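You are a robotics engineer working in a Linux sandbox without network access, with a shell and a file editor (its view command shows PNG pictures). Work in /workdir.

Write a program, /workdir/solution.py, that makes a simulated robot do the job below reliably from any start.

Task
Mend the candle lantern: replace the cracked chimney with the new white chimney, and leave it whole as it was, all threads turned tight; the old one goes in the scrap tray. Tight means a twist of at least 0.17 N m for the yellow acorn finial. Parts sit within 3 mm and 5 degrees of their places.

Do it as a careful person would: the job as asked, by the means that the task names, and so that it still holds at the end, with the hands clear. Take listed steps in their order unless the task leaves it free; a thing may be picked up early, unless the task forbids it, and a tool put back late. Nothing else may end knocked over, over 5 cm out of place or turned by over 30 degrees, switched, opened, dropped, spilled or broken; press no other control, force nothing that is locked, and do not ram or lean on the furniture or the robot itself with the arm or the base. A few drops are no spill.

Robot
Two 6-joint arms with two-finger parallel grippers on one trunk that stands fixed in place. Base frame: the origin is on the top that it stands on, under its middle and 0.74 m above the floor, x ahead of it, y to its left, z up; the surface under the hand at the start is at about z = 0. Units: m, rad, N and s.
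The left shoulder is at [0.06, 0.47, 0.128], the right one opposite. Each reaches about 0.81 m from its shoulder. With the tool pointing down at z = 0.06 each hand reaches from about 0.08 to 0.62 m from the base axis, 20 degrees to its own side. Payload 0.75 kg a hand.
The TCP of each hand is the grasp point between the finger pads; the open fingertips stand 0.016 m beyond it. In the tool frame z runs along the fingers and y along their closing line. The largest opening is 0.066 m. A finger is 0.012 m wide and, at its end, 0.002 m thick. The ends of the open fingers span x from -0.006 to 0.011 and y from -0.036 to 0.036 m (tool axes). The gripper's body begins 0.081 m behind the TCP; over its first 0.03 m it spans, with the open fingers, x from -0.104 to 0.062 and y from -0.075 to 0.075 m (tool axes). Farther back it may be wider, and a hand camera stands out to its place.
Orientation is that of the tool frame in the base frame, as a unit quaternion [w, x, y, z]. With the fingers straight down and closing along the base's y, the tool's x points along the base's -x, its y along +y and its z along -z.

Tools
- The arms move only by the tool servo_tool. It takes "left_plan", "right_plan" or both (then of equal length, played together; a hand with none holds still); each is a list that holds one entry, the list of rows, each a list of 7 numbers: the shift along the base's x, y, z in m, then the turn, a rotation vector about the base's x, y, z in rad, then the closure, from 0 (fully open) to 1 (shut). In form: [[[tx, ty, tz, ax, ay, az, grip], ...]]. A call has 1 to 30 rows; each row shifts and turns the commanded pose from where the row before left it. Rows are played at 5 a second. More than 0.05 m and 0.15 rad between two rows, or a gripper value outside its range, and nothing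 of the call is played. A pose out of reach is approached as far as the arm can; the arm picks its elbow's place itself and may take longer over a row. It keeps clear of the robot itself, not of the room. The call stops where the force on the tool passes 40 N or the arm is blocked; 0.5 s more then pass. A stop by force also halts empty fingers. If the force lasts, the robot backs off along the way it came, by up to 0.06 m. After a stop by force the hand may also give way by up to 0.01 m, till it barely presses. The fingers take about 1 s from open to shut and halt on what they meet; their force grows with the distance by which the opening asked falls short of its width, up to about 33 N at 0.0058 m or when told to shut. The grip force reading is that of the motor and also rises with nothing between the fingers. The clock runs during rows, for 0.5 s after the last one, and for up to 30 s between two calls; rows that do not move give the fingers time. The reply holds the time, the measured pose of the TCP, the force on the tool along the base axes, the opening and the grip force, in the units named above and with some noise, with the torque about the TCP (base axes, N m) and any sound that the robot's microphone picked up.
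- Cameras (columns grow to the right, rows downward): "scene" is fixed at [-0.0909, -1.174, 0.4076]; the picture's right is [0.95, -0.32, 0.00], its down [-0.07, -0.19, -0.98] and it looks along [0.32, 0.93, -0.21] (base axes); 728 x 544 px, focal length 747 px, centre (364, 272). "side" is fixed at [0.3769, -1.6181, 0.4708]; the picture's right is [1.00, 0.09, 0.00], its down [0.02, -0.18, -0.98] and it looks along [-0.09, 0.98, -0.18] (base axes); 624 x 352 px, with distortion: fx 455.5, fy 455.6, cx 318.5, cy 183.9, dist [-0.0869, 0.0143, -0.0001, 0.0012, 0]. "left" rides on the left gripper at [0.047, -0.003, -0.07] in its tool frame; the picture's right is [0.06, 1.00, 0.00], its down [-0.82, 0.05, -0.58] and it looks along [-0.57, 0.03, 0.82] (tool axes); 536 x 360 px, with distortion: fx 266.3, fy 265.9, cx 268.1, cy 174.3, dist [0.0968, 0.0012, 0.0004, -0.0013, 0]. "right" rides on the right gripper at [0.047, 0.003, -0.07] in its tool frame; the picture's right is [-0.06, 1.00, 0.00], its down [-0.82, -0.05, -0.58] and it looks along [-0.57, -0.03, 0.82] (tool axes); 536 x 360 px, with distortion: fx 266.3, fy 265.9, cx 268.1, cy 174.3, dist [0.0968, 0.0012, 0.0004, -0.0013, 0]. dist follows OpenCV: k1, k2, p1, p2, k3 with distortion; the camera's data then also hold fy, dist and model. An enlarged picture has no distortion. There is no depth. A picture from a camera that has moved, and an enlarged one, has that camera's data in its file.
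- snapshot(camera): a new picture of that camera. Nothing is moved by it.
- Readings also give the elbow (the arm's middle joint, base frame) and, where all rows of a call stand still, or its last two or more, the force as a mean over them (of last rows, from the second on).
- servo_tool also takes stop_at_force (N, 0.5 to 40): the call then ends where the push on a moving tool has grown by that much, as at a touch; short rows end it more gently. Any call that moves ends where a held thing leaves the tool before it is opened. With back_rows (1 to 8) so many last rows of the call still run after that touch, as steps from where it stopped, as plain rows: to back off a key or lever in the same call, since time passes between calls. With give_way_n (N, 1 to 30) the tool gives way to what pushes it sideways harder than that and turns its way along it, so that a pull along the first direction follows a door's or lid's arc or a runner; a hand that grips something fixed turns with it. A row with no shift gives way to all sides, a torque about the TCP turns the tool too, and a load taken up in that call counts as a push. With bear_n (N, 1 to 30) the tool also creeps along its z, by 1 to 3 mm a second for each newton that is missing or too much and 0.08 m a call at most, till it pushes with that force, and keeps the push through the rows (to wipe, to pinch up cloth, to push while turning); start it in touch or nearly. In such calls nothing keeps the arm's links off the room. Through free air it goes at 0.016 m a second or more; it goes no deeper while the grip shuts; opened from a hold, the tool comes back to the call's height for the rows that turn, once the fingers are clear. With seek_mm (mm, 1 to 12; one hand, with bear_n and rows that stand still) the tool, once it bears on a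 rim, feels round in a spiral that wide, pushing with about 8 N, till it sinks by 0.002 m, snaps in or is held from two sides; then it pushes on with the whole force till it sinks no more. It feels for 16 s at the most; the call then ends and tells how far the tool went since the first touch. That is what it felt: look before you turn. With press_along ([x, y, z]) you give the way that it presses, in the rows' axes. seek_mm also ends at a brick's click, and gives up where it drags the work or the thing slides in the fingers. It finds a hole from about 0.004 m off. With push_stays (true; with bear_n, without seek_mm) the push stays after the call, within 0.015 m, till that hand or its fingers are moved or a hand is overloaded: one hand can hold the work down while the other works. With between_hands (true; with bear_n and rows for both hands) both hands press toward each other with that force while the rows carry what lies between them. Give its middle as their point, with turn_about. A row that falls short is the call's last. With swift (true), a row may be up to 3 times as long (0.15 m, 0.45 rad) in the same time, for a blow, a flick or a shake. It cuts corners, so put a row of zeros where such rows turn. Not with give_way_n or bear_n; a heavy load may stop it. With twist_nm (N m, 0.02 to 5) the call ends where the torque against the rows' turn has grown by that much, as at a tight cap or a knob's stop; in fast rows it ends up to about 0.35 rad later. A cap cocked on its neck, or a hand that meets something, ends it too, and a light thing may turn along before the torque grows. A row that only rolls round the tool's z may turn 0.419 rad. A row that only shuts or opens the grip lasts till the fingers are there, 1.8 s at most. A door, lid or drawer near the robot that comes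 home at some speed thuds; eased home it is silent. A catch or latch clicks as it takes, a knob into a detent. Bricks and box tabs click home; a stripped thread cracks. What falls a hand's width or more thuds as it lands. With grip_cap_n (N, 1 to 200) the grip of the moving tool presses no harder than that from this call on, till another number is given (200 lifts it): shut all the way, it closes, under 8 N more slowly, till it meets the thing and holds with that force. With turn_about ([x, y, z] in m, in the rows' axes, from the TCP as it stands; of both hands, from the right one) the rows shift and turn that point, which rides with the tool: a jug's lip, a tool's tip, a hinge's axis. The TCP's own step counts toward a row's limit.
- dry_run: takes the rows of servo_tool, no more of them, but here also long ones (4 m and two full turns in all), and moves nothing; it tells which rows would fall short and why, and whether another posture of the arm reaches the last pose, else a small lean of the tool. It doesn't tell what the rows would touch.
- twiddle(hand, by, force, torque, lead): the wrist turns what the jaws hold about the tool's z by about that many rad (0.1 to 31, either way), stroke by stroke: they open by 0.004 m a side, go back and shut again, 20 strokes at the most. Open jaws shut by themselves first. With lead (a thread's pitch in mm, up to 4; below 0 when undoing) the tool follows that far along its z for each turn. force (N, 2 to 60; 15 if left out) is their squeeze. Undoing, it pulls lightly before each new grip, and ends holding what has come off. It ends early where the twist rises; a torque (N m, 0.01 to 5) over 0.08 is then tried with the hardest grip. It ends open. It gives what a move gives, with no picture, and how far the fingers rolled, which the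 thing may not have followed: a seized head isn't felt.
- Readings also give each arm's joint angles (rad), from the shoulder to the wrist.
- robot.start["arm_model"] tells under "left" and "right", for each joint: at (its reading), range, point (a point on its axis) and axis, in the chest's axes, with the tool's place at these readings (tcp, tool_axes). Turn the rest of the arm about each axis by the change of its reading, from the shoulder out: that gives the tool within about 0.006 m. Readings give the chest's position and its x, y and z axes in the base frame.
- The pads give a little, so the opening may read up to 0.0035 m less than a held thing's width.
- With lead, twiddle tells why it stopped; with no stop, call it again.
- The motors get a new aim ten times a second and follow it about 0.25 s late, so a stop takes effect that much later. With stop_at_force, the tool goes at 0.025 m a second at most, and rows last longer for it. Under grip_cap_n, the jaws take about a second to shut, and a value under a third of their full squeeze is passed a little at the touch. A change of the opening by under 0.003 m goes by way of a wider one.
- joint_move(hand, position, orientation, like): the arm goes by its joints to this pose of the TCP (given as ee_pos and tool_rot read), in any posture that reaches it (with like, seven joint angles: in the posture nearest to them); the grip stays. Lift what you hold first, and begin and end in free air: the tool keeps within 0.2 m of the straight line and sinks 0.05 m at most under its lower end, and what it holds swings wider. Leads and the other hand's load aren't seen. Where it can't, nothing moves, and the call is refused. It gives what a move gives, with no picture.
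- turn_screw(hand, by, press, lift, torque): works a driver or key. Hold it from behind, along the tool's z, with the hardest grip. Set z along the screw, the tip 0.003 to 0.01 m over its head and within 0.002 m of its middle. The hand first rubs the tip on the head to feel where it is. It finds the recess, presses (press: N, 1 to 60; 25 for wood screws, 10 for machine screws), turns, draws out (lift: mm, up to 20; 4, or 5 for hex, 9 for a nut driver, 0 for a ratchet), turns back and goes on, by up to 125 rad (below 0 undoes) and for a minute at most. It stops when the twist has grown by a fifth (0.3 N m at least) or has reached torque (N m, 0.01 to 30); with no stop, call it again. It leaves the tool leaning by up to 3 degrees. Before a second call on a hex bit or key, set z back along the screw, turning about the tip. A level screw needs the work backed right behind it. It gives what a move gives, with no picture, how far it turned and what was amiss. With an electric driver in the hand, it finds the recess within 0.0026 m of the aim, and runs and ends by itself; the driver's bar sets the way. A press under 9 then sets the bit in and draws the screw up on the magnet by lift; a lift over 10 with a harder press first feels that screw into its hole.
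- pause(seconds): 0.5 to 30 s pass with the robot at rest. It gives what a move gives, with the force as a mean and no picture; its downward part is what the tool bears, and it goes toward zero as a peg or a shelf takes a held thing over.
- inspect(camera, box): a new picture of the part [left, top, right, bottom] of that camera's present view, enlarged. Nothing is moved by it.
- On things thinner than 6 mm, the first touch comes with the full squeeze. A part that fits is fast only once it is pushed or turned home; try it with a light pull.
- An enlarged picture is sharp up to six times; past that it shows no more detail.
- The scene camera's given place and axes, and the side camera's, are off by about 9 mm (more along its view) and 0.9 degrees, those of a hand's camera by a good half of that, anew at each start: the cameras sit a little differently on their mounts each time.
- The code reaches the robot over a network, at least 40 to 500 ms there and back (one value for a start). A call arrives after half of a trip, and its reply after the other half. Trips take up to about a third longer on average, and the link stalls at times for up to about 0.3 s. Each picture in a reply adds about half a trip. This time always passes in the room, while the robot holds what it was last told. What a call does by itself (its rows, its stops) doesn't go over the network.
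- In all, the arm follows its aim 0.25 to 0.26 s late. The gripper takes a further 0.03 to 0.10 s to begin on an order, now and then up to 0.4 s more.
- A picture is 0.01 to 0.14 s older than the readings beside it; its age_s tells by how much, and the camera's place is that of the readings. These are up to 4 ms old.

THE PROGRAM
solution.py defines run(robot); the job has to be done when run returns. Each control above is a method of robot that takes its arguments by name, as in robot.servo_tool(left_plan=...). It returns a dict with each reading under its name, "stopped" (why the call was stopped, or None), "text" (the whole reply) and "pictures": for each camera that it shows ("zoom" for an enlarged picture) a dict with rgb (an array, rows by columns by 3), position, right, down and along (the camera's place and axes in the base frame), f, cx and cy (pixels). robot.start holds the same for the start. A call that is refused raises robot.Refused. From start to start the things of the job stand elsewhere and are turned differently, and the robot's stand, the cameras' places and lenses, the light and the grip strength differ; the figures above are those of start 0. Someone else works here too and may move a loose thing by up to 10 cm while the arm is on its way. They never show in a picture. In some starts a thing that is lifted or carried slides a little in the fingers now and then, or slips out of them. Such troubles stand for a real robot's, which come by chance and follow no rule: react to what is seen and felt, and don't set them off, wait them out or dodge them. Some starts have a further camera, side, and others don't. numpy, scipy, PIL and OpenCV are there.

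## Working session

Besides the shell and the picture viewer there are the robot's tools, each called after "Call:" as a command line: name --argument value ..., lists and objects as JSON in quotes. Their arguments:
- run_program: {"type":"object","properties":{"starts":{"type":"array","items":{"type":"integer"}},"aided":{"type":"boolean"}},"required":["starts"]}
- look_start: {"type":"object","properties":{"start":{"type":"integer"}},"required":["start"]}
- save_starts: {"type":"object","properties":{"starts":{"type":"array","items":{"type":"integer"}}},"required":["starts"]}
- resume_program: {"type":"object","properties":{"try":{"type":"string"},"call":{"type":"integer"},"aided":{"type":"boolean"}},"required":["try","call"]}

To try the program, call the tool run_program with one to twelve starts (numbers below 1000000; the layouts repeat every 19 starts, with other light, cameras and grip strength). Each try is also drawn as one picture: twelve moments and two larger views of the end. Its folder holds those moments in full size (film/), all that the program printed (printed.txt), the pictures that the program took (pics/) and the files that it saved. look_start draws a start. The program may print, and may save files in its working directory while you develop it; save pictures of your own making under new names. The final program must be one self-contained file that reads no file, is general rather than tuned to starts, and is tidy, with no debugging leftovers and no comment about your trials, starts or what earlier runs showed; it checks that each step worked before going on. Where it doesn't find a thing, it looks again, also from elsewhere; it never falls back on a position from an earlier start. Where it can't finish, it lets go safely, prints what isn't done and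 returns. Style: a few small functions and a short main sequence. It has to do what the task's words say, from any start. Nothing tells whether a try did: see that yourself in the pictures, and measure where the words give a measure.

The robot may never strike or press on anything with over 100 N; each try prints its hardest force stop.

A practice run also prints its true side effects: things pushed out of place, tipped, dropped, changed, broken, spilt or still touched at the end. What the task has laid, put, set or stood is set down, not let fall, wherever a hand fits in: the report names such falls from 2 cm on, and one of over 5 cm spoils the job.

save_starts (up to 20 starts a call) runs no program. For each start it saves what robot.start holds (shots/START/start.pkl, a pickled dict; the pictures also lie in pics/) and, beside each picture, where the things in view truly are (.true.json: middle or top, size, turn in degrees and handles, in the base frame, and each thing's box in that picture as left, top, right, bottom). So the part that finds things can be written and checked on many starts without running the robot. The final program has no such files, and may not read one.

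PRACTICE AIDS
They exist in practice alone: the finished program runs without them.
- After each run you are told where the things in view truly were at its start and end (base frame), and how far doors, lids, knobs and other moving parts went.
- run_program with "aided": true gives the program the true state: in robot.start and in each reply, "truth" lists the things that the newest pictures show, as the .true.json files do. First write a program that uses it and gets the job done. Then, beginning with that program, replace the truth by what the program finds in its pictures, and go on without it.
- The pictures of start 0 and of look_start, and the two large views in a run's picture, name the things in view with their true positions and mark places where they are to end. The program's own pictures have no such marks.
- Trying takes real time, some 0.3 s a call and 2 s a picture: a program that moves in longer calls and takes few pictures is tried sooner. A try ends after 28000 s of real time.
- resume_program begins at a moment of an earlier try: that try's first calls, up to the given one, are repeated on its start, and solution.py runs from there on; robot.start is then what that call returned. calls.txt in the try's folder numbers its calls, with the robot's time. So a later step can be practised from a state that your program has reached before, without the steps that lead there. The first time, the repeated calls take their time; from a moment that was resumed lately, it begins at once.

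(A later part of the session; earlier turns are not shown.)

```bash
cd /workdir && cat core.py
```

```text
import copy
import warnings
from contextlib import suppress
from dataclasses import dataclass

import cv2
import numpy as np
from numpy.linalg import inv, norm
from scipy import ndimage
from scipy.optimize import least_squares
from scipy.spatial import ConvexHull
from scipy.spatial.transform import Rotation


class Trouble(Exception):
    """A step did not work."""


# ---------------------------------------------------------------- geometry

def frame(shift=(0, 0, 0), turn=(0, 0, 0)):
    pose = np.eye(4)
    pose[:3, :3] = Rotation.from_rotvec(turn).as_matrix()
    pose[:3, 3] = shift
    return pose


def from_axes(place, axes):
    return frame(place, Rotation.from_matrix(np.transpose(axes)).as_rotvec())


def apply(pose, points):
    return np.asarray(points) @ pose[:3, :3].T + pose[:3, 3]


def turn_of(pose):
    return Rotation.from_matrix(pose[:3, :3]).as_rotvec()


def twist(pose):
    return np.r_[pose[:3, 3], turn_of(pose)]


def gap(goal, pose):
    """Shift and turn, in the base's axes, from one pose to another."""
    return np.r_[goal[:3, 3] - pose[:3, 3], turn_of(goal @ inv(pose))]


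def raised(pose, by):
    return frame([0, 0, by]) @ pose


def heading(vector):
    return np.arctan2(vector[1], vector[0])


def unit(angle):
    return np.array([np.cos(angle), np.sin(angle), 0.0])


def wrap(angle):
    return (angle + np.pi) % (2 * np.pi) - np.pi


def upright(place, yaw=0.0):
    return frame(place, [0, 0, yaw])


def downward(place, yaw, lean=0.0):
    """Tool pose with the fingers down, the camera facing along yaw and the tips leaning that way."""
    return upright(place, yaw) @ frame(turn=[0, np.pi - lean, 0])


# ---------------------------------------------------------------- shapes

class Solid:
    """A convex piece of a thing; colour names the picture channel in which it stands out."""

    def __init__(self, points, colour=None, weight=1.0):
        hull = ConvexHull(points)
        self.points = points[hull.vertices]
        self.planes = np.unique(hull.equations.round(6), axis=0)
        self.colour, self.weight = colour, weight

    def hides(self, eye, points):
        height = self.planes[:, :3] @ eye + self.planes[:, 3] + 2e-4
        slope = (points - eye) @ self.planes[:, :3].T
        cut = -height / np.where(abs(slope) < 1e-12, 1e-12, slope)
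        enter = np.where(slope < 0, cut, 0).max(1)
        leave = np.where(slope >= 0, cut, 1).min(1)
        return np.maximum(enter, 0) < np.minimum(leave, 1)


def lathe(profile, colour=None, at=(0, 0, 0), sides=48, weight=1.0):
    """A turned piece from its (radius, height) pairs in mm."""
    angles = np.arange(sides) * 2 * np.pi / sides
    rings = [np.c_[r * np.cos(angles), r * np.sin(angles), np.full(sides, z)] for r, z in profile]
    return Solid(np.vstack(rings) / 1000 + at, colour, weight)


def shifted(model, by):
    return [Solid(solid.points + by, solid.colour, solid.weight) for solid in model]


def post_shape(at):
    return [lathe([(6, 44), (8.5, 68), (5.5, 138)], 'dark', at, 16), lathe([(9, 138), (9, 150)], 'dark', at, 24),
            lathe([(4, 150), (4, 168), (3, 169)], 'light', at, 24)]


def ring_shape():
    round_ring, round_wire = np.meshgrid(np.arange(20) * np.pi / 10, np.arange(12) * np.pi / 6)
    radius = 17 + 3 * np.cos(round_wire)
    points = [radius * np.cos(round_ring), 3 * np.sin(round_wire), 58 + radius * np.sin(round_ring)]
    return Solid(np.reshape(points, (3, -1)).T / 1000, 'copper', 0.5)


def rim_shape():
    angles = np.arange(16) // 4 * np.pi / 2 + np.arange(16) % 4 * np.pi / 6
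    corners = np.repeat([[51, 71], [-51, 71], [-51, -71], [51, -71]], 4, 0) + 6 * np.c_[np.cos(angles), np.sin(angles)]
    return Solid(np.array([[*corner, z] for corner in corners for z in (29.9, 30)]) / 1000, 'dark')


def finger_shapes(width, margin=0.0):
    """Both fingers in the tool frame; with a margin they are padded and include the knuckles."""
    corners = np.array([[9.3, 0, 14.6], [9.3, 2, 14.6], [-0.6, 0, 14.6], [-0.6, 2, 14.6],
                        [22.8, 6.27, -52], [22.8, 30.9, -52], [-24.6, 6.27, -52], [-24.6, 30.9, -52]])
    pieces = [corners / 1000]
    if margin:
        steps = np.vstack([np.eye(3), -np.eye(3)]) * margin
        pieces = [(pieces[0][:, None] + steps).reshape(-1, 3),
                  np.array([[x, y, z] for x, z in ((19, -36), (30, -49), (36, -62), (0, -62))
                            for y in (4, 40)]) / 1000]
    return [Solid((piece + [0, width / 2, 0]) * [1, side, 1], 'dark')
            for piece in pieces for side in (1, -1)]


def around(radius, degrees, height):
    return radius * unit(np.radians(degrees)) + [0, 0, height]


POSTS = [around(0.062, angle, 0) for angle in (90, 210, 330)]
ROOF_SEAT, ROOF_TOP, CHIMNEY_SEAT = (np.array([0, 0, height]) for height in (0.150, 0.160, 0.024))
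FINIAL = [lathe([(11.5, 1.2), (12.35, 2), (12.35, 17.5), (8.9, 25.5), (2, 30.8)], 'yellow', sides=24)]
ROOF = [lathe([(78, 0), (78, 10)], 'dark', sides=96), lathe([(27, 10), (25, 18), (7, 38)], 'copper'), ring_shape()]
STUD = [lathe([(3.7, 0), (3.7, 7.5), (2.9, 9)], 'light', sides=24)]
HOLES = [lathe([(5, 10.3), (5, 10.4)], 'dark', post, 24) for post in POSTS]
STAND = [lathe([(82, 0), (82, 14), (74, 24)], 'dark', sides=96), lathe([(33.5, 24), (33.5, 33)], 'copper'),
         lathe([(11, 38), (11, 76)], 'yellow'), *(solid for post in POSTS for solid in post_shape(post))]
SLEEVE = [lathe([(30, 0), (30, 124)])]
CHIMNEY = [lathe([(28, 0), (28, 124)], 'light'), lathe([(24.6, 124.3), (24.6, 124.4)], 'dark')]
TRAY = [rim_shape()]

WHOLE_PROBES = ([('yellow', around(62, a, 176), around(55, a + 60, 160)) for a in (90, 210, 330)] * 2
                + [('copper', around(0, 0, 172), around(55, a, 160)) for a in (30, 150, 270)])
CHIMNEY_PROBES = ([('light', around(24, a, z), around(36, a, z)) for a in (90, 270) for z in (30, 60, 90)]
                  + [('light', around(28, a, 112), around(8, a, 124)) for a in (135, 180, 225)]
                  + [('light', around(28, 180, 12), around(38, 180, 0))])
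FINIAL_PROBES = [('yellow', around(6, a, 15), around(26, a, 15)) for a in range(0, 360, 60)]
ROOF_PROBES = ([('copper', around(10, a, 22), around(50, a, 10)) for a in (90, 180, 270)]
               + [('dark', around(68, a, 10), around(92, a, 5)) for a in range(0, 360, 60)])
STAND_PROBES = [('dark', around(66, a, 24), around(96, a, 0)) for a in range(60, 301, 30)]


# ---------------------------------------------------------------- pictures

MIX = {'dark': [-1 / 3] * 3, 'light': [1 / 3] * 3, 'yellow': [0.5, 0.5, -1], 'copper': [1, -0.5, -0.5]}
CONTRAST = {'dark': 0.4, 'light': 0.3, 'yellow': 0.8, 'copper': 0.35}


class Picture:
    def __init__(self, data):
        self.rgb = data['rgb'].astype(np.float32)
        self.focal = np.array([data['f'], data.get('fy', data['f'])])
        self.centre = np.array([data['cx'], data['cy']]) - 0.5
        self.dist = np.array(data.get('dist', np.zeros(5)), float)
        self.pose = from_axes(data['position'], [data['right'], data['down'], data['along']])
        self.blockers = []

    def channel(self, colour, rgb=None):
        return (self.rgb if rgb is None else rgb) @ np.float32(MIX[colour])

    def project(self, points):
        """Pixels of points given in the base frame."""
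        local = (points - self.pose[:3, 3]) @ self.pose[:3, :3]
        depth = np.maximum(local[..., 2], 1e-3)
        x, y = local[..., 0] / depth, local[..., 1] / depth
        k1, k2, p1, p2, k3 = self.dist
        r2 = np.minimum(x * x + y * y, 2.5)
        k = 1 + r2 * (k1 + r2 * (k2 + r2 * k3))
        bent = [x * k + 2 * p1 * x * y + p2 * (r2 + 2 * x * x), y * k + p1 * (r2 + 2 * y * y) + 2 * p2 * x * y]
        return np.stack(bent, -1) * self.focal + self.centre

    def inside(self, pixels, margin=3):
        return ((pixels >= margin) & (pixels < np.array(self.rgb.shape[1::-1]) - margin)).all(-1)

    def logs(self, blockers=()):
        """Logarithms of the colours; not a number where the hand, its load or a blocker is seen."""
        mask = np.zeros(self.rgb.shape[:2], np.uint8)
        for solid, pose in [*self.blockers, *blockers]:
            pixels = outline(self, solid, pose)[1]
            if len(pixels):
                cv2.fillPoly(mask, [pixels.clip(-3000, 3000).round().astype(np.int32)], 1)
        return np.where(mask[..., None], np.nan, np.log(cv2.GaussianBlur(self.rgb, (0, 0), 1) + 10))

    def sample(self, pixels):
        return cv2.remap(self.rgb, pixels.astype(np.float32), None, cv2.INTER_LINEAR,
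                         borderMode=cv2.BORDER_REPLICATE)


def outline(picture, solid, pose):
    """Evenly spaced points of a solid's outline: its own coordinates, pixels and outward normals."""
    local = apply(inv(picture.pose) @ pose, solid.points)
    if local[:, 2].min() < 0.003:
        return np.zeros((0, 3)), np.zeros((0, 2)), np.zeros((0, 2))
    flat = local[:, :2] / local[:, 2:] * picture.focal
    hull = cv2.convexHull(flat.astype(np.float32), returnPoints=False)[:, 0]
    hull = np.r_[hull, hull[0]]
    run = np.r_[0, np.cumsum(norm(np.diff(flat[hull], axis=0), axis=1))]
    count = int(np.clip(run[-1] / 4, 12, 400))
    stops = (np.arange(count) + 0.5) * run[-1] / count
    side = np.searchsorted(run, stops) - 1
    share = ((stops - run[side]) / (run[side + 1] - run[side]))[:, None]
    first, last = hull[side], hull[side + 1]
    share = share / local[last, 2:] / (share / local[last, 2:] + (1 - share) / local[first, 2:])
    along = solid.points[last] - solid.points[first]
    points = solid.points[first] + share * along
    pixels = picture.project(apply(pose, points))
    tangent = picture.project(apply(pose, points + 1e-3 * along)) - pixels
    return points, pixels, tangent[:, ::-1] * [1, -1] / (norm(tangent, axis=1)[:, None] + 1e-15)


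def visible_outline(picture, model, pose, blockers=()):
    """The outlines of a model's coloured solids, as far as nothing known hides them."""
    others = [(solid, pose) for solid in model] + list(blockers) + picture.blockers
    for solid in model:
        if solid.colour:
            points, pixels, normals = outline(picture, solid, pose)
            seen = picture.inside(pixels)
            for other, its_pose in others:
                if (other is not solid or its_pose is not pose) and seen.any():
                    back = inv(its_pose)
                    seen[seen] = ~other.hides(apply(back, picture.pose[:3, 3]), apply(back @ pose, points[seen]))
            if seen.any():
                yield solid, points[seen], pixels[seen], normals[seen]


def nearest_edges(picture, colour, pixels, normals, reach):
    """For each outline point, how far along its normal the best edge lies, and how strong it is."""
    steps = np.arange(-reach - 2, reach + 2.01, 0.5)
    lines = pixels[:, None] + normals[:, None] * steps[:, None]
    aside = normals[:, None, ::-1] * [1, -1]
    values = picture.channel(colour, sum(picture.sample(lines + aside * k) for k in (-1, 0, 1)) / 3)
    fall, steps = values[:, :-4] - values[:, 4:], steps[2:-2]
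    before, peak, after = fall[:, :-2], fall[:, 1:-1], fall[:, 2:]
    merit = peak * (peak >= before) * (peak > after) * np.exp(-0.5 * (steps[1:-1] / reach) ** 2)
    best = np.arange(len(pixels)), merit.argmax(1)
    bend = np.minimum(before[best] - 2 * peak[best] + after[best], -1e-6)
    found = merit[best] > 3
    offset = steps[1:-1][best[1]] + 0.25 * (before[best] - after[best]) / bend
    return np.where(found, offset, 0), np.where(found, peak[best], 0)


def fit(picture, model, prior, spread, reach=12, blockers=(), start=None):
    """Pull a model onto the picture's edges. Gives its pose and the share of its outline that matches."""
    pose = prior if start is None else start
    stiffness = np.diag(1 / np.square(spread))
    nudges = [frame(step[:3], step[3:]) for step in np.eye(6) * 1e-6]
    for reach in [r for r in (40, 28, 18, 12, 8, 5, 3, 2, 2) if r <= reach]:
        matches = []
        for solid, points, pixels, normals in visible_outline(picture, model, pose, blockers):
            offset, strength = nearest_edges(picture, solid.colour, pixels, normals, reach)
            matches.append((points, pixels, normals, offset, np.minimum(strength / 15, 1) * solid.weight))
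        if sum(len(match[0]) for match in matches) < 10:
            return pose, 0.0
        points, pixels, normals, offsets, weights = map(np.concatenate, zip(*matches))
        slopes = np.array([((picture.project(apply(pose @ nudge, points)) - pixels) * normals).sum(1)
                           for nudge in nudges]) / 1e-6
        misses = offsets
        for _ in range(4):
            trust = weights / (1 + (4 * misses / reach) ** 2) ** 2 / (reach / 2) ** 2
            step = np.linalg.solve((slopes * trust) @ slopes.T + stiffness,
                                   slopes @ (trust * offsets) - stiffness @ twist(inv(prior) @ pose))
            misses = offsets - step @ slopes
        pose = pose @ frame(step[:3], step[3:])
    return pose, np.mean((weights > 0) & (abs(misses) < 1))


def likely_poses(picture, probes, places, turns=None, count=3):
    """The few standing poses, out of these places, at which the probes answer best.

    A probe is a colour, a point of that colour and a point beside it (mm). The probes are tried
    at each of the turns, or else turned to face the camera."""
    places = places[picture.inside(picture.project(places + probes[0][1] / 1000), -40)]
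    if not len(places):
        return []
    away = heading((places - picture.pose[:3, 3]).T)
    yaws = away[None] if turns is None else turns[:, None] + 0 * away
    logs = picture.logs()
    scores = np.zeros(yaws.shape)
    for colour, *pair in probes:
        shade = picture.channel(colour, logs)
        values = []
        for x, y, z in np.array(pair) / 1000:
            turned = (x + 1j * y) * np.exp(1j * yaws)
            pixels = picture.project(places + np.stack([turned.real, turned.imag, z + 0 * yaws], -1))
            values.append(cv2.remap(shade, pixels.astype(np.float32), None, cv2.INTER_NEAREST, borderValue=np.nan))
        scores += np.nan_to_num(np.clip((values[0] - values[1]) / CONTRAST[colour], -1, 1)) / len(probes)
    found = []
    while len(found) < count and scores.max() > 0.35:
        turn, best = np.unravel_index(scores.argmax(), scores.shape)
        found.append(upright(places[best], yaws[turn, best]))
        scores[:, norm(places - places[best], axis=1) < 0.02] = 0
    return found


# ---------------------------------------------------------------- the table from above

CELL = 0.004
CELLS = np.stack(np.meshgrid(np.arange(-0.04, 0.66, CELL), np.arange(-0.58, 0.58, CELL), 0, indexing='ij'), -1)[:, :, 0]


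def top_view(pictures, blockers):
    """For each cell, how much lighter and how much more coloured than the bare table it looks."""
    layers = []
    for picture in pictures:
        pixels = picture.project(CELLS + [0, 0, 0.02]).astype(np.float32)
        layer = cv2.remap(picture.logs(blockers), pixels, None, cv2.INTER_NEAREST, borderValue=[np.nan] * 3)
        layer[norm((CELLS - picture.pose[:3, 3])[..., :2], axis=-1) > 0.5] = np.nan
        layers.append(layer)
    layers = np.array(layers)
    with warnings.catch_warnings():
        warnings.simplefilter('ignore')
        layers -= np.nanmedian(layers, (1, 2), keepdims=True)
        for _ in range(3):
            layers -= np.nanmedian(layers - np.nanmedian(layers, 0), (1, 2), keepdims=True)
        merged = np.nanmedian(layers, 0)
    merged -= np.nanmedian(merged, (0, 1))
    return merged.mean(-1), np.ptp(merged, axis=-1)


def free_room(light, colour):
    """For each cell, how far the bare table is seen to extend round it."""
    plain = ndimage.median_filter((light > -0.4) & (light < 0.42) & (colour < 0.12), 3)
    even = ndimage.morphological_gradient(ndimage.median_filter(np.nan_to_num(light), 3), 3) < 0.25
    return ndimage.distance_transform_edt(np.pad(plain & even, 1))[1:-1, 1:-1] * CELL


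def tray_pose(light, colour, wanted):
    """Pose of the best grey rectangle with dark walls among the wanted cells, if there is one."""
    def mean(values, mask):
        total, seen = (cv2.filter2D(np.float32(image), -1, np.float32(mask / mask.sum()), borderType=0)
                       for image in (np.nan_to_num(values), np.isfinite(light)))
        return total / np.maximum(seen, 0.7)
    shade = np.clip(-light / 0.5, 0, 1) * (colour < 0.25)
    floor = (colour < 0.25) & (light > -0.8) & (light < 0)
    steps, yaws, scores = np.arange(-34, 35) * CELL, np.radians(np.arange(0, 180, 6)), []
    for yaw in yaws:
        local = (steps[:, None] + 1j * steps) * np.exp(-1j * yaw)
        beyond = np.maximum(abs(local.real) - 0.060, abs(local.imag) - 0.080)
        walls = mean(shade, abs(beyond + 0.005) < 0.007) - mean(shade, abs(beyond - 0.020) < 0.008)
        scores.append(walls * mean(floor, beyond < -0.022) * wanted)
    turn, row, column = np.unravel_index(np.argmax(scores), np.shape(scores))
    return upright(CELLS[row, column], yaws[turn]) if np.max(scores) > 0.4 else None


# ---------------------------------------------------------------- arms

JOINTS = [0, 1, 3, 4, 5, 6]
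OFFSET_SPREAD = np.array([0.02, 0.005, 0.008, 0.04, 0.04, 0.04])
LAG = np.array([0.002, 0.010, 0.006, 0.002, 0.003, 0.003])     # half of each joint's dead band
MOST_DROOP = np.array([0.02, 0.09, 0.06, 0.03, 0.05, 0.03])
MARGINS = np.array([[0, 0], [0, 0], [0.29, 0], [0, 0], [0, -0.04], [0.02, -0.02]])     # kept from the joints' ends
WIDEST = 0.066
WRIST, REACH = 0.2, 0.595       # from the grasp point to the wrist, and at most from there to the shoulder
CRUISE = 0.265                  # height at which the empty hand clears everything


class Arm:
    """One arm, with the joint offsets and camera mount that turn its readings into true poses."""

    def __init__(self, robot, name):
        self.robot, self.name, self.state = robot, name, robot.start
        model = robot.start['arm_model'][name]
        chest = from_axes(robot.start['chest position'], robot.start['chest axes'])
        self.home_angles = np.array(model['at'])[JOINTS]
        self.limits = np.array(model['range'])[JOINTS] + MARGINS
        self.pivots = apply(chest, np.array(model['point'])[JOINTS])
        self.axes = np.array(model['axis'])[JOINTS] @ chest[:3, :3].T
        self.home_tool = chest @ from_axes(model['tcp'], model['tool_axes'])
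        self.shoulder = self.pivots[1]
        self.mount = inv(self.home_tool) @ Picture(robot.start['pictures'][name]).pose
        self.offsets, self.droop, self.closure = np.zeros(6), np.zeros(6), 0.0
        self.aim = self.angles()
        self.sense = np.sign(self.axes[5] @ self.home_tool[:3, 2])
        self.load, self.grip = None, np.eye(4)

    def chain(self, angles):
        """Tool pose and Jacobian at these joint angles."""
        pose, pivots, axes = np.eye(4), [], []
        for pivot, axis, angle in zip(self.pivots, self.axes, angles - self.home_angles):
            pivots.append(apply(pose, pivot))
            axes.append(pose[:3, :3] @ axis)
            pose = pose @ frame(pivot, axis * angle) @ frame(-pivot)
        pose = pose @ self.home_tool
        return pose, np.c_[np.cross(axes, pose[:3, 3] - pivots), axes].T

    def solve(self, goal, angles):
        for _ in range(40):
            pose, jacobian = self.chain(angles)
            error = gap(goal, pose)
            if abs(error).max() < 1e-5:
                break
            step = np.linalg.solve(jacobian.T @ jacobian + 1e-5 * np.eye(6), jacobian.T @ error)
            angles = angles + step / max(1, abs(step).max() / 0.4)
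        return angles

    def reading(self, key):
        return np.array(self.state[f'{self.name}_{key}'])

    def angles(self):
        """The joint readings, refined by the finer reading of the tool's place."""
        coarse = self.reading('joint angles')[JOINTS]
        pose, jacobian = self.chain(coarse)
        slopes = jacobian[:3]
        return coarse + slopes.T @ np.linalg.solve(slopes @ slopes.T + 0.002 * np.eye(3),
                                                   self.reading('ee_pos') - pose[:3, 3])

    def tool(self):
        return self.chain(self.angles() + self.offsets)[0]

    def support(self):
        """The upward force on the hand, as the shoulder's motor feels it."""
        lever = self.chain(self.angles())[1][:, 1]
        return lever @ np.r_[self.reading('contact_force'), self.reading('wrist_torque')] / lever[2]

    def call(self, control, **arguments):
        try:
            self.state = getattr(self.robot, control)(**arguments)
        except self.robot.Refused as refusal:
            raise Trouble(f'the {self.name} arm refused a move: {refusal}')
        return self.state

    def play(self, path, **options):
        """Lead the commanded joint angles along a path. True if it ended on the twist asked for."""
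        for first in range(0, len(path), 30):
            part = np.clip(path[first:first + 30], *self.limits.T)
            poses = [self.chain(angles)[0] for angles in [self.aim, *part]]
            rows = [[*map(float, gap(new, old)), self.closure] for old, new in zip(poses, poses[1:])]
            reply = self.call('servo_tool', **{self.name + '_plan': [rows]}, **options)
            stopped = reply['stopped'] or ('out of reach' in reply['text'] and 'out of reach')
            self.aim = part[-1]
            if stopped:
                self.restart(self.angles() + self.droop)
            if self.load and (self.reading('grip_width') < self.load.width - 0.004 or self.reading('grip_force') < 3):
                lost = self.let_go()
                raise Trouble(f'the {lost.name} slipped from the {self.name} hand')
            if stopped and 'torque grew' not in stopped:
                raise Trouble(f'the {self.name} arm did not get through a move: {stopped}')
            if stopped:
                return True
        return False

    def restart(self, angles):
        """Go to these angles by the joints; the commanded pose is known exactly from then on."""
        self.aim = np.clip(angles, *self.limits.T)
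        goal = self.chain(self.aim)[0]
        self.call('joint_move', hand=self.name, position=goal[:3, 3].tolist(),
                  orientation=np.roll(Rotation.from_rotvec(turn_of(goal)).as_quat(), 1).tolist(),
                  like=np.insert(self.aim, 2, 0).tolist())

    def posture(self, goal):
        """True joint angles for a tool pose, with the elbow up and the wrist unwound."""
        away = self.bearing(goal[:3, 3])
        seed = [self.sense * away, 0.2, 1.0, 0, 1.7, self.sense * wrap(away - heading(-goal[:, 0]))]
        angles = self.solve(goal, np.array(seed))
        angles[5] = wrap(angles[5])
        return angles

    def distance(self, place):
        return norm((place - self.shoulder)[..., :2], axis=-1)

    def bearing(self, place):
        return heading(place - self.shoulder)

    def reaches(self, goal):
        return (norm(apply(goal, [0, 0, -WRIST]) - self.shoulder) <= REACH
                and self.posture(goal)[4] < self.limits[4, 1] - 0.11)

    def eased(self, pose):
        """Tool pose that brings the load, or the empty hand, there: leaning outward as far as reach needs."""
        place = pose[:3, 3]
        for lean in np.radians(np.arange(50)):
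            goal = frame(place, lean * unit(self.bearing(place) - np.pi / 2)) @ frame(-place) @ pose @ inv(self.grip)
            if self.reaches(goal):
                return goal
        raise Trouble(f'a place is out of the {self.name} arm\'s reach')

    def held(self):
        return self.tool() @ self.grip

    def turned(self, place, facing):
        """Upright pose of the load at a place, with the hand facing that way."""
        return upright(place, facing - heading(-inv(self.grip)[:, 0]))

    def move(self, goal, pace=0.03, free=True):
        """One straight move towards a true pose, with each joint's dead band taken up first.

        What a move through free air falls short by is learnt as the joints' droop."""
        target = self.posture(goal) - self.offsets
        wanted = target - self.angles()
        taut = self.angles() + self.droop + np.clip(wanted / 0.002, -1, 1) * LAG
        start, end = self.chain(taut)[0][:3, 3], self.chain(taut + wanted)[0][:3, 3]
        count = int(max(norm(end - start) / pace, abs(wanted).sum() / 0.13)) + 1
        path = list(np.linspace(taut, taut + wanted, count + 1))
        if norm(end - start) > 0.06:
            path = [self.solve(frame(place, turn_of(self.chain(angles)[0])), angles)
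                    for place, angles in zip(np.linspace(start, end, count + 1), path)]
        self.play(path + path[-1:] * (2 if count == 1 else 4))
        if free:
            gain = 1 if abs(wanted).max() > 0.1 else 0.6
            self.droop = np.clip(self.droop + gain * (target - self.angles()), -MOST_DROOP, MOST_DROOP)

    def relax(self):
        """Stop pushing on whatever the hand touches."""
        self.play([self.angles() + self.droop] * 2)

    def roll(self, by, rise=0.0, pace=0.4, **options):
        """Turn the last joint alone, while the hand rises evenly."""
        end = self.solve(raised(self.chain(self.aim)[0], rise), self.aim) + [0, 0, 0, 0, 0, self.sense * by]
        return self.play(list(np.linspace(self.aim, end, int(abs(by) / pace) + 2)[1:]), **options)

    def settle(self, goal, within=0.0007, tries=6):
        for _ in range(tries):
            error = gap(goal, self.tool())
            if norm(error[:2]) < within and abs(error[2]) < 2 * within and norm(error[3:]) < 0.012:
                return True
            self.move(goal)
        return False

    def rise(self, height):
        """Go straight up till the load, or the empty hand, is at that height."""
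        start = self.held()
        climb = height - start[2, 3]
        for by in np.linspace(0, climb, int(climb / 0.07) + 2)[1:] if climb > 0.008 else []:
            self.move(self.eased(raised(start, by)))

    def travel(self, pose):
        """Go up and across till the load, or the empty hand, is high above that pose."""
        height = max(self.load.cruise if self.load else CRUISE, pose[2, 3])
        goal = self.eased(raised(pose, height - pose[2, 3]))
        error = gap(goal, self.tool())
        if norm(error[:3]) > 0.01 or norm(error[3:]) > 0.05:
            self.rise(height)
            self.move(goal)
            self.restart(self.aim)

    def let_go(self):
        thing = self.load
        thing.pose, self.load, self.grip = self.held(), None, np.eye(4)
        self.relax()
        self.set_opening(thing.opening)
        return thing

    def open_wide(self):
        if self.closure:
            self.set_opening(WIDEST)

    def set_opening(self, width):
        self.closure = float(np.clip(1 - width / WIDEST, 0, 1))
        self.play([self.aim])
        return float(self.reading('grip_width'))

    def look(self, box=None):
        reply = self.robot.inspect(camera=self.name, box=box) if box else self.robot.snapshot(camera=self.name)
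        picture = Picture(next(iter(reply['pictures'].values())))
        picture.angles, picture.opening = self.angles(), self.reading('grip_width')
        self.place_camera(picture)
        if self.load:
            picture.blockers += [(solid, self.held()) for solid in self.load.model]
        return picture

    def place_camera(self, picture):
        tool = self.chain(picture.angles + self.offsets)[0]
        picture.pose = tool @ self.mount
        picture.blockers = [(solid, tool) for solid in finger_shapes(picture.opening, 0.0015)]

    def find_mount(self, pictures):
        """Where the camera sits on the hand, from the outline of the open fingers."""
        merged = copy.copy(pictures[0])
        brightest = np.max([picture.rgb for picture in pictures], 0)
        merged.rgb = np.maximum(brightest, 0.5 * np.percentile(brightest, 75)).astype(np.float32)
        merged.pose, merged.blockers = np.eye(4), []
        fingers, prior = finger_shapes(self.reading('grip_width')), inv(self.mount)
        fits = [fit(merged, fingers, prior, [0.01] * 6, 28, start=frame([0, 0, shift]) @ prior)
                for shift in (0, -0.008, 0.008, -0.016, 0.016)]
        pose, quality = max(fits, key=lambda found: found[1])
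        self.mount = inv(pose)
        return quality


def find_offsets(arms, sightings, lantern):
    """Both arms' joint offsets from sightings (arm, joint angles, pose in the camera) of the lantern.

    Gives the lantern's pose and the worst miss, in units of a sighting's usual error."""
    def misses(values):
        offsets = dict(zip(arms, values[3:].reshape(-1, 6)))
        roof = upright([*values[:2], 0], values[2]) @ frame(ROOF_TOP)
        rows = [offset / OFFSET_SPREAD for offset in offsets.values()]
        for arm, angles, seen in sightings:
            pose = arm.chain(angles + offsets[arm])[0] @ arm.mount @ seen
            rows.append(gap(pose @ frame(ROOF_TOP), roof) / ([0.0006] * 3 + [0.005] * 3))
        return np.concatenate(rows)
    first = np.r_[lantern[:2, 3], heading(lantern[:, 0]), np.zeros(6 * len(arms))]
    result = least_squares(misses, first, x_scale=0.01, loss='soft_l1')
    for arm, offset in zip(arms, result.x[3:].reshape(-1, 6)):
        arm.offsets = offset
    return upright([*result.x[:2], 0], result.x[2]), abs(result.fun).max()
```

```bash
cd /workdir && sed -n 1,345p job.py
```

```text
# ---------------------------------------------------------------- the things

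@dataclass(eq=False)
class Thing:
    name: str
    model: list
    probes: list
    radius: float
    height: float
    hold: float = 0.0           # height of the grasp point above its foot
    width: float = 0.0          # what the fingers close on
    opening: float = WIDEST     # how far they open round it
    cruise: float = 0.19        # height of its foot while it is carried
    round: bool = True
    seat: np.ndarray = None     # its place in the lantern
    fitted: list = None         # its shape as a part of the lantern
    match: float = 0.55         # share of its outline that a picture has to show
    mounted: bool = False
    pose: np.ndarray = None
    turned: float = 0.0         # how far a finial has been turned off
    screwed_down: float = None  # height at which a finial was seen while it was tight

    @property
    def place(self):
        return self.pose[:3, 3]

    @property
    def yaw(self):
        return heading(self.pose[:, 0])

    def hull(self):
        return lathe([(self.radius * 1000 + 8, z) for z in (0, self.height * 1000)]), self.pose


class Bench:
    """The arms, the things on the table and the free room between them."""

    def __init__(self, robot):
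        self.arms = [Arm(robot, 'left'), Arm(robot, 'right')]
        self.lantern = Thing('lantern', [], [], 0.082, 0.229, 0.226, 0.0055, 0.03, 0.012, False)
        self.roof = Thing('roof', ROOF + HOLES, ROOF_PROBES, 0.078, 0.079, 0.076, 0.0055, 0.03, 0.19, False,
                          ROOF_SEAT, ROOF)
        self.old, self.new = (Thing(name, CHIMNEY, CHIMNEY_PROBES, 0.028, 0.124, 0.111, 0.056,
                                    seat=CHIMNEY_SEAT, fitted=SLEEVE) for name in ('cracked chimney', 'white chimney'))
        self.finials = [Thing('finial', FINIAL, FINIAL_PROBES, 0.0125, 0.031, 0.023, 0.0245, 0.036, 0.245,
                              seat=post + ROOF_TOP, fitted=FINIAL) for post in POSTS]
        self.tray = Thing('scrap tray', TRAY, [], 0.1, 0.03, match=0.85)
        self.parts = [self.roof, self.old, self.new, *self.finials]
        self.room, self.home, self.surveys = None, None, 0
        for part in [self.roof, self.old, *self.finials]:
            self.set_mounted(part, True)

    def set_mounted(self, part, mounted):
        part.mounted = mounted
        self.lantern.model = STAND + [solid for part in self.parts if part.mounted
                                      for solid in shifted(part.fitted, part.seat)]
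        self.lantern.probes = [(colour, *np.add(pair, 1000 * ROOF_SEAT))
                               for colour, *pair in ROOF_PROBES] if self.roof.mounted else STAND_PROBES

    def seat(self, part):
        return level(self.lantern.pose) @ frame(part.seat)

    def standing(self, but=None):
        """The known things that stand on the table."""
        busy = [but, *(arm.load for arm in self.arms)]
        return [thing for thing in [self.lantern, self.tray, *self.parts]
                if thing.pose is not None and not thing.mounted and thing not in busy]

    def arm_for(self, *places):
        """The arm that best reaches all these places; the other one gets out of its way."""
        return self.alone(min(self.arms, key=lambda arm: max(arm.distance(place) for place in places)))

    def alone(self, arm):
        for other in self.arms:
            if other is not arm:
                other.travel(resting(other))
        return arm


# ---------------------------------------------------------------- looking

STANDING = [0.01, 0.01, 0.003, 0.006, 0.006, 0.1]
VIEWS = ((0.06, 0), (0.14, 0.3), (0.14, -0.3), (-0.03, 0.15), (0.2, 0))


def stance(arm, degrees, radius, height, facing=None):
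    """Tool pose at a bearing inward from straight ahead and a radius from the shoulder."""
    place = arm.shoulder * [1, 1, 0] + around(radius, arm.sense * degrees, height)
    return downward(place, arm.sense * np.radians(degrees if facing is None else facing))


def resting(arm):
    return stance(arm, 0, 0.25, 0.31)


def viewpoint(arm, place, back=0.06, swing=0.0, height=CRUISE):
    """Tool pose that faces a place from nearer the shoulder, swung aside round it."""
    radius = np.clip(arm.distance(place) - back, 0.24, 0.46)
    spot = arm.shoulder * [1, 1, 0] + radius * unit(arm.bearing(place) + arm.sense * swing) + [0, 0, height]
    facing = heading(place - spot) if norm((place - spot)[:2]) > 0.04 else arm.bearing(place)
    return downward(spot, facing)


def sweep(arm, turn):
    """Wide views of the table, which also show where the camera sits on the hand."""
    pictures = []
    for degrees, facing in ((0, 100), (10, 10), (45, 45), (80, 80)):
        arm.travel(stance(arm, degrees + turn, 0.24 + abs(turn) / 300, 0.30, facing + turn))
        pictures.append(arm.look())
    if arm.find_mount(pictures) < 0.7:
        raise Trouble(f'the {arm.name} camera does not show its fingers clearly')
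    for picture in pictures:
        arm.place_camera(picture)
    return pictures


def whole_lantern(picture, lantern):
    """For each of its three ways round, the lantern's best pose in a picture and how well it matches."""
    def refit(guess):
        return fit(picture, lantern.model, guess, [0.02] * 3 + [0.06, 0.06, 0.2], 18)
    guesses = likely_poses(picture, WHOLE_PROBES, CELLS[::2, ::2].reshape(-1, 3), np.radians(np.arange(0, 120, 12)), 2)
    pose, quality = max(map(refit, guesses), key=lambda found: found[1], default=(None, 0))
    return [refit(pose @ upright([0, 0, 0], turn * 2 * np.pi / 3)) for turn in range(3)] if quality > 0.5 else []


def survey(bench):
    """Look over the table with both hands, calibrate them on the lantern and map the free room."""
    lantern, pictures, sightings = bench.lantern, [], []
    turn, bench.surveys = (0, -12, 12)[bench.surveys % 3], bench.surveys + 1
    for arm in bench.arms:
        arm.restart(arm.posture(resting(arm)))
    for arm in bench.arms:
        pictures += [(arm, picture) for picture in sweep(bench.alone(arm), turn)]
    found = [pair for _, picture in pictures for pair in whole_lantern(picture, lantern)]
    if not found:
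        raise Trouble('the lantern is not to be seen')
    lantern.pose = max(found, key=lambda pair: pair[1])[0]
    for arm in bench.arms[::-1]:
        for back, swing, height in ((0.05, 0, 0.27), (0.11, 0.1, 0.29), (0.11, -0.35, 0.28)):
            bench.alone(arm).travel(viewpoint(arm, lantern.place, back, swing + turn / 150, height))
            picture = arm.look()
            pictures.append((arm, picture))
            found = whole_lantern(picture, lantern)
            if found:
                sightings.append((arm, picture, found))
    calibrate(bench, sightings)
    for arm, picture in pictures:
        arm.place_camera(picture)
    chart(bench, [picture for _, picture in pictures])


def calibrate(bench, sightings):
    def nearest(found, yaw):
        return min(found, key=lambda pair: abs(wrap(heading(pair[0][:, 0]) - yaw)))
    if any(sum(seen[0] is arm for seen in sightings) < 2 for arm in bench.arms):
        raise Trouble('the lantern was not seen well enough')
    yaw = max((heading(pose[:, 0]) for pose, _ in sightings[0][2]),
              key=lambda yaw: sum(nearest(found, yaw)[1] for _, _, found in sightings))
    relative = [(arm, picture.angles, inv(picture.pose) @ nearest(found, yaw)[0]) for arm, picture, found in sightings]
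    bench.lantern.pose, miss = find_offsets(bench.arms, relative, upright(bench.lantern.place, yaw))
    if miss > 8:
        raise Trouble('the views of the lantern disagree')


def chart(bench, pictures):
    """Find the white chimney, the tray and the free room in the survey's pictures."""
    places = CELLS[away_from(bench.lantern.place) > 0.1][::2]
    found = [fit(picture, CHIMNEY, guess, [0.01, 0.01, 0.002, 0.004, 0.004, 0.1])
             for picture in pictures for guess in likely_poses(picture, CHIMNEY_PROBES, places, count=1)]
    pose, quality = max(found, key=lambda pair: pair[1], default=(None, 0))
    if quality < 0.6:
        raise Trouble('the white chimney is not to be seen')
    bench.new.pose = upright(pose[:3, 3] * [1, 1, 0])
    light, colour = top_view(pictures, [bench.lantern.hull(), bench.new.hull()])
    bench.tray.pose = tray_pose(light, colour, True)
    if bench.tray.pose is None:
        raise Trouble('the scrap tray is not to be seen')
    for thing in (bench.lantern, bench.new):
        covered = away_from(thing.place) < thing.radius + 0.03
        light[covered] = colour[covered] = 0
    bench.room = free_room(light, colour)


def away_from(place):
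    return norm((CELLS - place)[..., :2], axis=-1)


def guesses(bench, picture, thing, others):
    """Poses near a thing's last place at which the picture may show it."""
    near = away_from(thing.place) < 0.15
    if thing is bench.tray:
        pose = tray_pose(*top_view([picture], [other.hull() for other in others]), near)
        return [] if pose is None else [pose]
    for other in others:
        near &= away_from(other.place) > other.radius + thing.radius - 0.005
    turns = [0] if thing.round else np.radians([0, -20, 20, -40, 40])
    return [upright(guess[:3, 3], thing.yaw + turn)
            for guess in likely_poses(picture, thing.probes, CELLS[near]) for turn in turns]


def recognise(bench, picture, thing):
    """Find a thing in a picture: where it was, or else anywhere near. True if it is found."""
    others = [other for other in bench.standing(thing) if other is not bench.tray]
    blockers = [(solid, other.pose) for other in others for solid in other.model]
    pose, quality = fit(picture, thing.model, level(thing.pose), STANDING, 12, blockers)
    if quality < thing.match:
        found = [fit(picture, thing.model, guess, STANDING, 12, blockers)
                 for guess in guesses(bench, picture, thing, others)]
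        pose, quality = max(found, key=lambda pair: pair[1], default=(None, 0))
    if quality >= thing.match:
        thing.pose = pose
    return quality >= thing.match


def level(pose):
    return upright(pose[:3, 3], heading(pose[:, 0]))


def locate(bench, arm, thing):
    """Look for a thing from above its last place, then from other sides."""
    if not arm.load:
        arm.open_wide()
    for back, swing in VIEWS:
        view = viewpoint(arm, thing.place, back, swing)
        if arm.load and arm.load.radius > 0.02:
            spot = viewpoint(arm, thing.place, back / 2, -0.3 if swing <= 0 else 0.3)[:3, 3]
            view = downward(spot, arm.bearing(spot))
        arm.travel(level(view @ arm.grip) if arm.load else view)
        if recognise(bench, arm.look(), thing):
            return
    raise Trouble(f'the {thing.name} is not to be seen')


def refine(arm, thing):
    """Measure a thing anew from close by."""
    picture = arm.look()
    for reach in (12, 28):
        pose, quality = fit(picture, thing.model, level(thing.pose), [0.004, 0.004, 0.003, 0.005, 0.005, 0.05], reach)
        if quality >= thing.match:
            thing.pose = pose
            return
    raise Trouble(f'the {thing.name} is not where it was')


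def measure_grip(arm):
    """See how the load lies in the fingers. Gives how far it has slid down since it was last seen."""
    picture, thing, expected = arm.look(), arm.load, arm.held()
    arm.place_camera(picture)
    pivot = frame([0, 0, thing.hold])
    model, spread = shifted(thing.model, -pivot[:3, 3]), [0.003, 0.003, 0.01, 0.1, 0.1, 1e-4 if thing.round else 0.05]
    prior, closing = expected @ pivot, arm.tool()[:3, 1] @ expected[:3, :3]
    starts = [raised(prior, -slide) for slide in (0, 0.006, 0.012)]
    starts += [prior @ frame(turn=closing * swing) for swing in (-0.5, -0.25, 0.25, 0.5)]
    pose, quality = max((fit(picture, model, start, spread, 18) for start in starts), key=lambda pair: pair[1])
    if quality < 0.5:
        raise Trouble(f'the {thing.name} does not lie in the fingers as it should')
    arm.grip = inv(arm.tool()) @ pose @ inv(pivot)
    return expected[2, 3] - arm.held()[2, 3]


# ---------------------------------------------------------------- picking and placing

def grip_for(bench, arm, part):
    """The tool's pose in a part's frame: across the ring or between the posts, leaning as reach needs."""
    seat = bench.seat(part) if part.seat is not None else part.pose
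    away = arm.bearing(seat[:3, 3]) - heading(seat[:, 0])
    first, step, draw = ((away, 1, 0) if part.model is FINIAL else
                         (np.pi / 6, np.pi / 3, 0.06) if part.model is CHIMNEY else (0, np.pi, 0.03))
    yaw = first + step * np.round((away - first) / step)
    for lean in np.radians(np.arange(0, 21 if part.round else 37, 2)):
        hold = downward([0, 0, part.hold], yaw, lean) @ frame([-0.003 * (not part.round), 0, 0])
        if part.model is FINIAL or all(arm.reaches(pose @ hold) for pose in (raised(seat, draw), raised(part.pose, 0.02))):
            break
    return hold


def hover(arm, thing, hold):
    """Bring the open fingers just above a thing that was seen a moment ago."""
    above = thing.height - thing.hold + 0.024
    arm.travel(level(thing.pose) @ hold)
    arm.move(arm.eased(raised(level(thing.pose) @ hold, above)))
    refine(arm, thing)
    arm.set_opening(thing.opening)
    arm.settle(arm.eased(raised(level(thing.pose) @ hold, above)), 0.002)


def grasp(arm, thing, hold):
    hover(arm, thing, hold)
    arm.settle(level(thing.pose) @ hold, 0.001)
    close_on(arm, thing)


def close_on(arm, thing):
    if abs(arm.set_opening(0) - thing.width) > 0.004:
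        arm.set_opening(thing.opening)
        raise Trouble(f'the fingers missed the {thing.name}')
    arm.load, arm.grip = thing, inv(arm.tool()) @ thing.pose


def pick(bench, arm, part):
    """Take a part from its seat or from the table, and lift it clear."""
    locate(bench, arm, bench.lantern if part.mounted else part)
    seat = bench.seat(part)
    if part.mounted:
        part.pose = seat
    elif part.round:
        part.pose = upright(part.place, heading(seat[:, 0]) + arm.bearing(part.place) - arm.bearing(seat[:3, 3]))
    grasp(arm, part, grip_for(bench, arm, part))
    arm.move(arm.eased(raised(arm.held(), 0.025)), 0.005)
    bench.set_mounted(part, False)
    arm.rise(part.cruise)
    return measure_grip(arm)


def fetch(bench, arm, part):
    """Pick a part that is to go into the lantern, for which it has to sit well in the fingers."""
    if pick(bench, arm, part) > 0.006:
        raise Trouble(f'the {part.name} has slid in the fingers')


def descend(arm, goal, within):
    """Bring the load down to a pose in short steps, so that the joints' friction acts one way only."""
    for _ in range(6):
        arm.settle(arm.eased(raised(goal, 0.009)), 0.0015, 3)
        for by in (0.006, 0.003, 0):
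            arm.move(arm.eased(raised(goal, by)))
        if norm((goal - arm.held())[:2, 3]) < within:
            return


def lower(arm, goal, start, within=0.003):
    """Lower the load on a pose till it rests. Gives how much higher than that pose it stands."""
    descend(arm, raised(goal, start), within)
    supports = []
    for aimed in np.arange(start - 0.004, -0.025, -0.004):
        arm.move(arm.eased(raised(goal, aimed)), free=False)
        height = arm.held()[2, 3] - goal[2, 3]
        supports.append(arm.support())
        if height > aimed + 0.009 or (height > aimed + 0.002 and supports[-1] > supports[0] + 6):
            return height
    raise Trouble(f'the {arm.load.name} found nothing to stand on')
```

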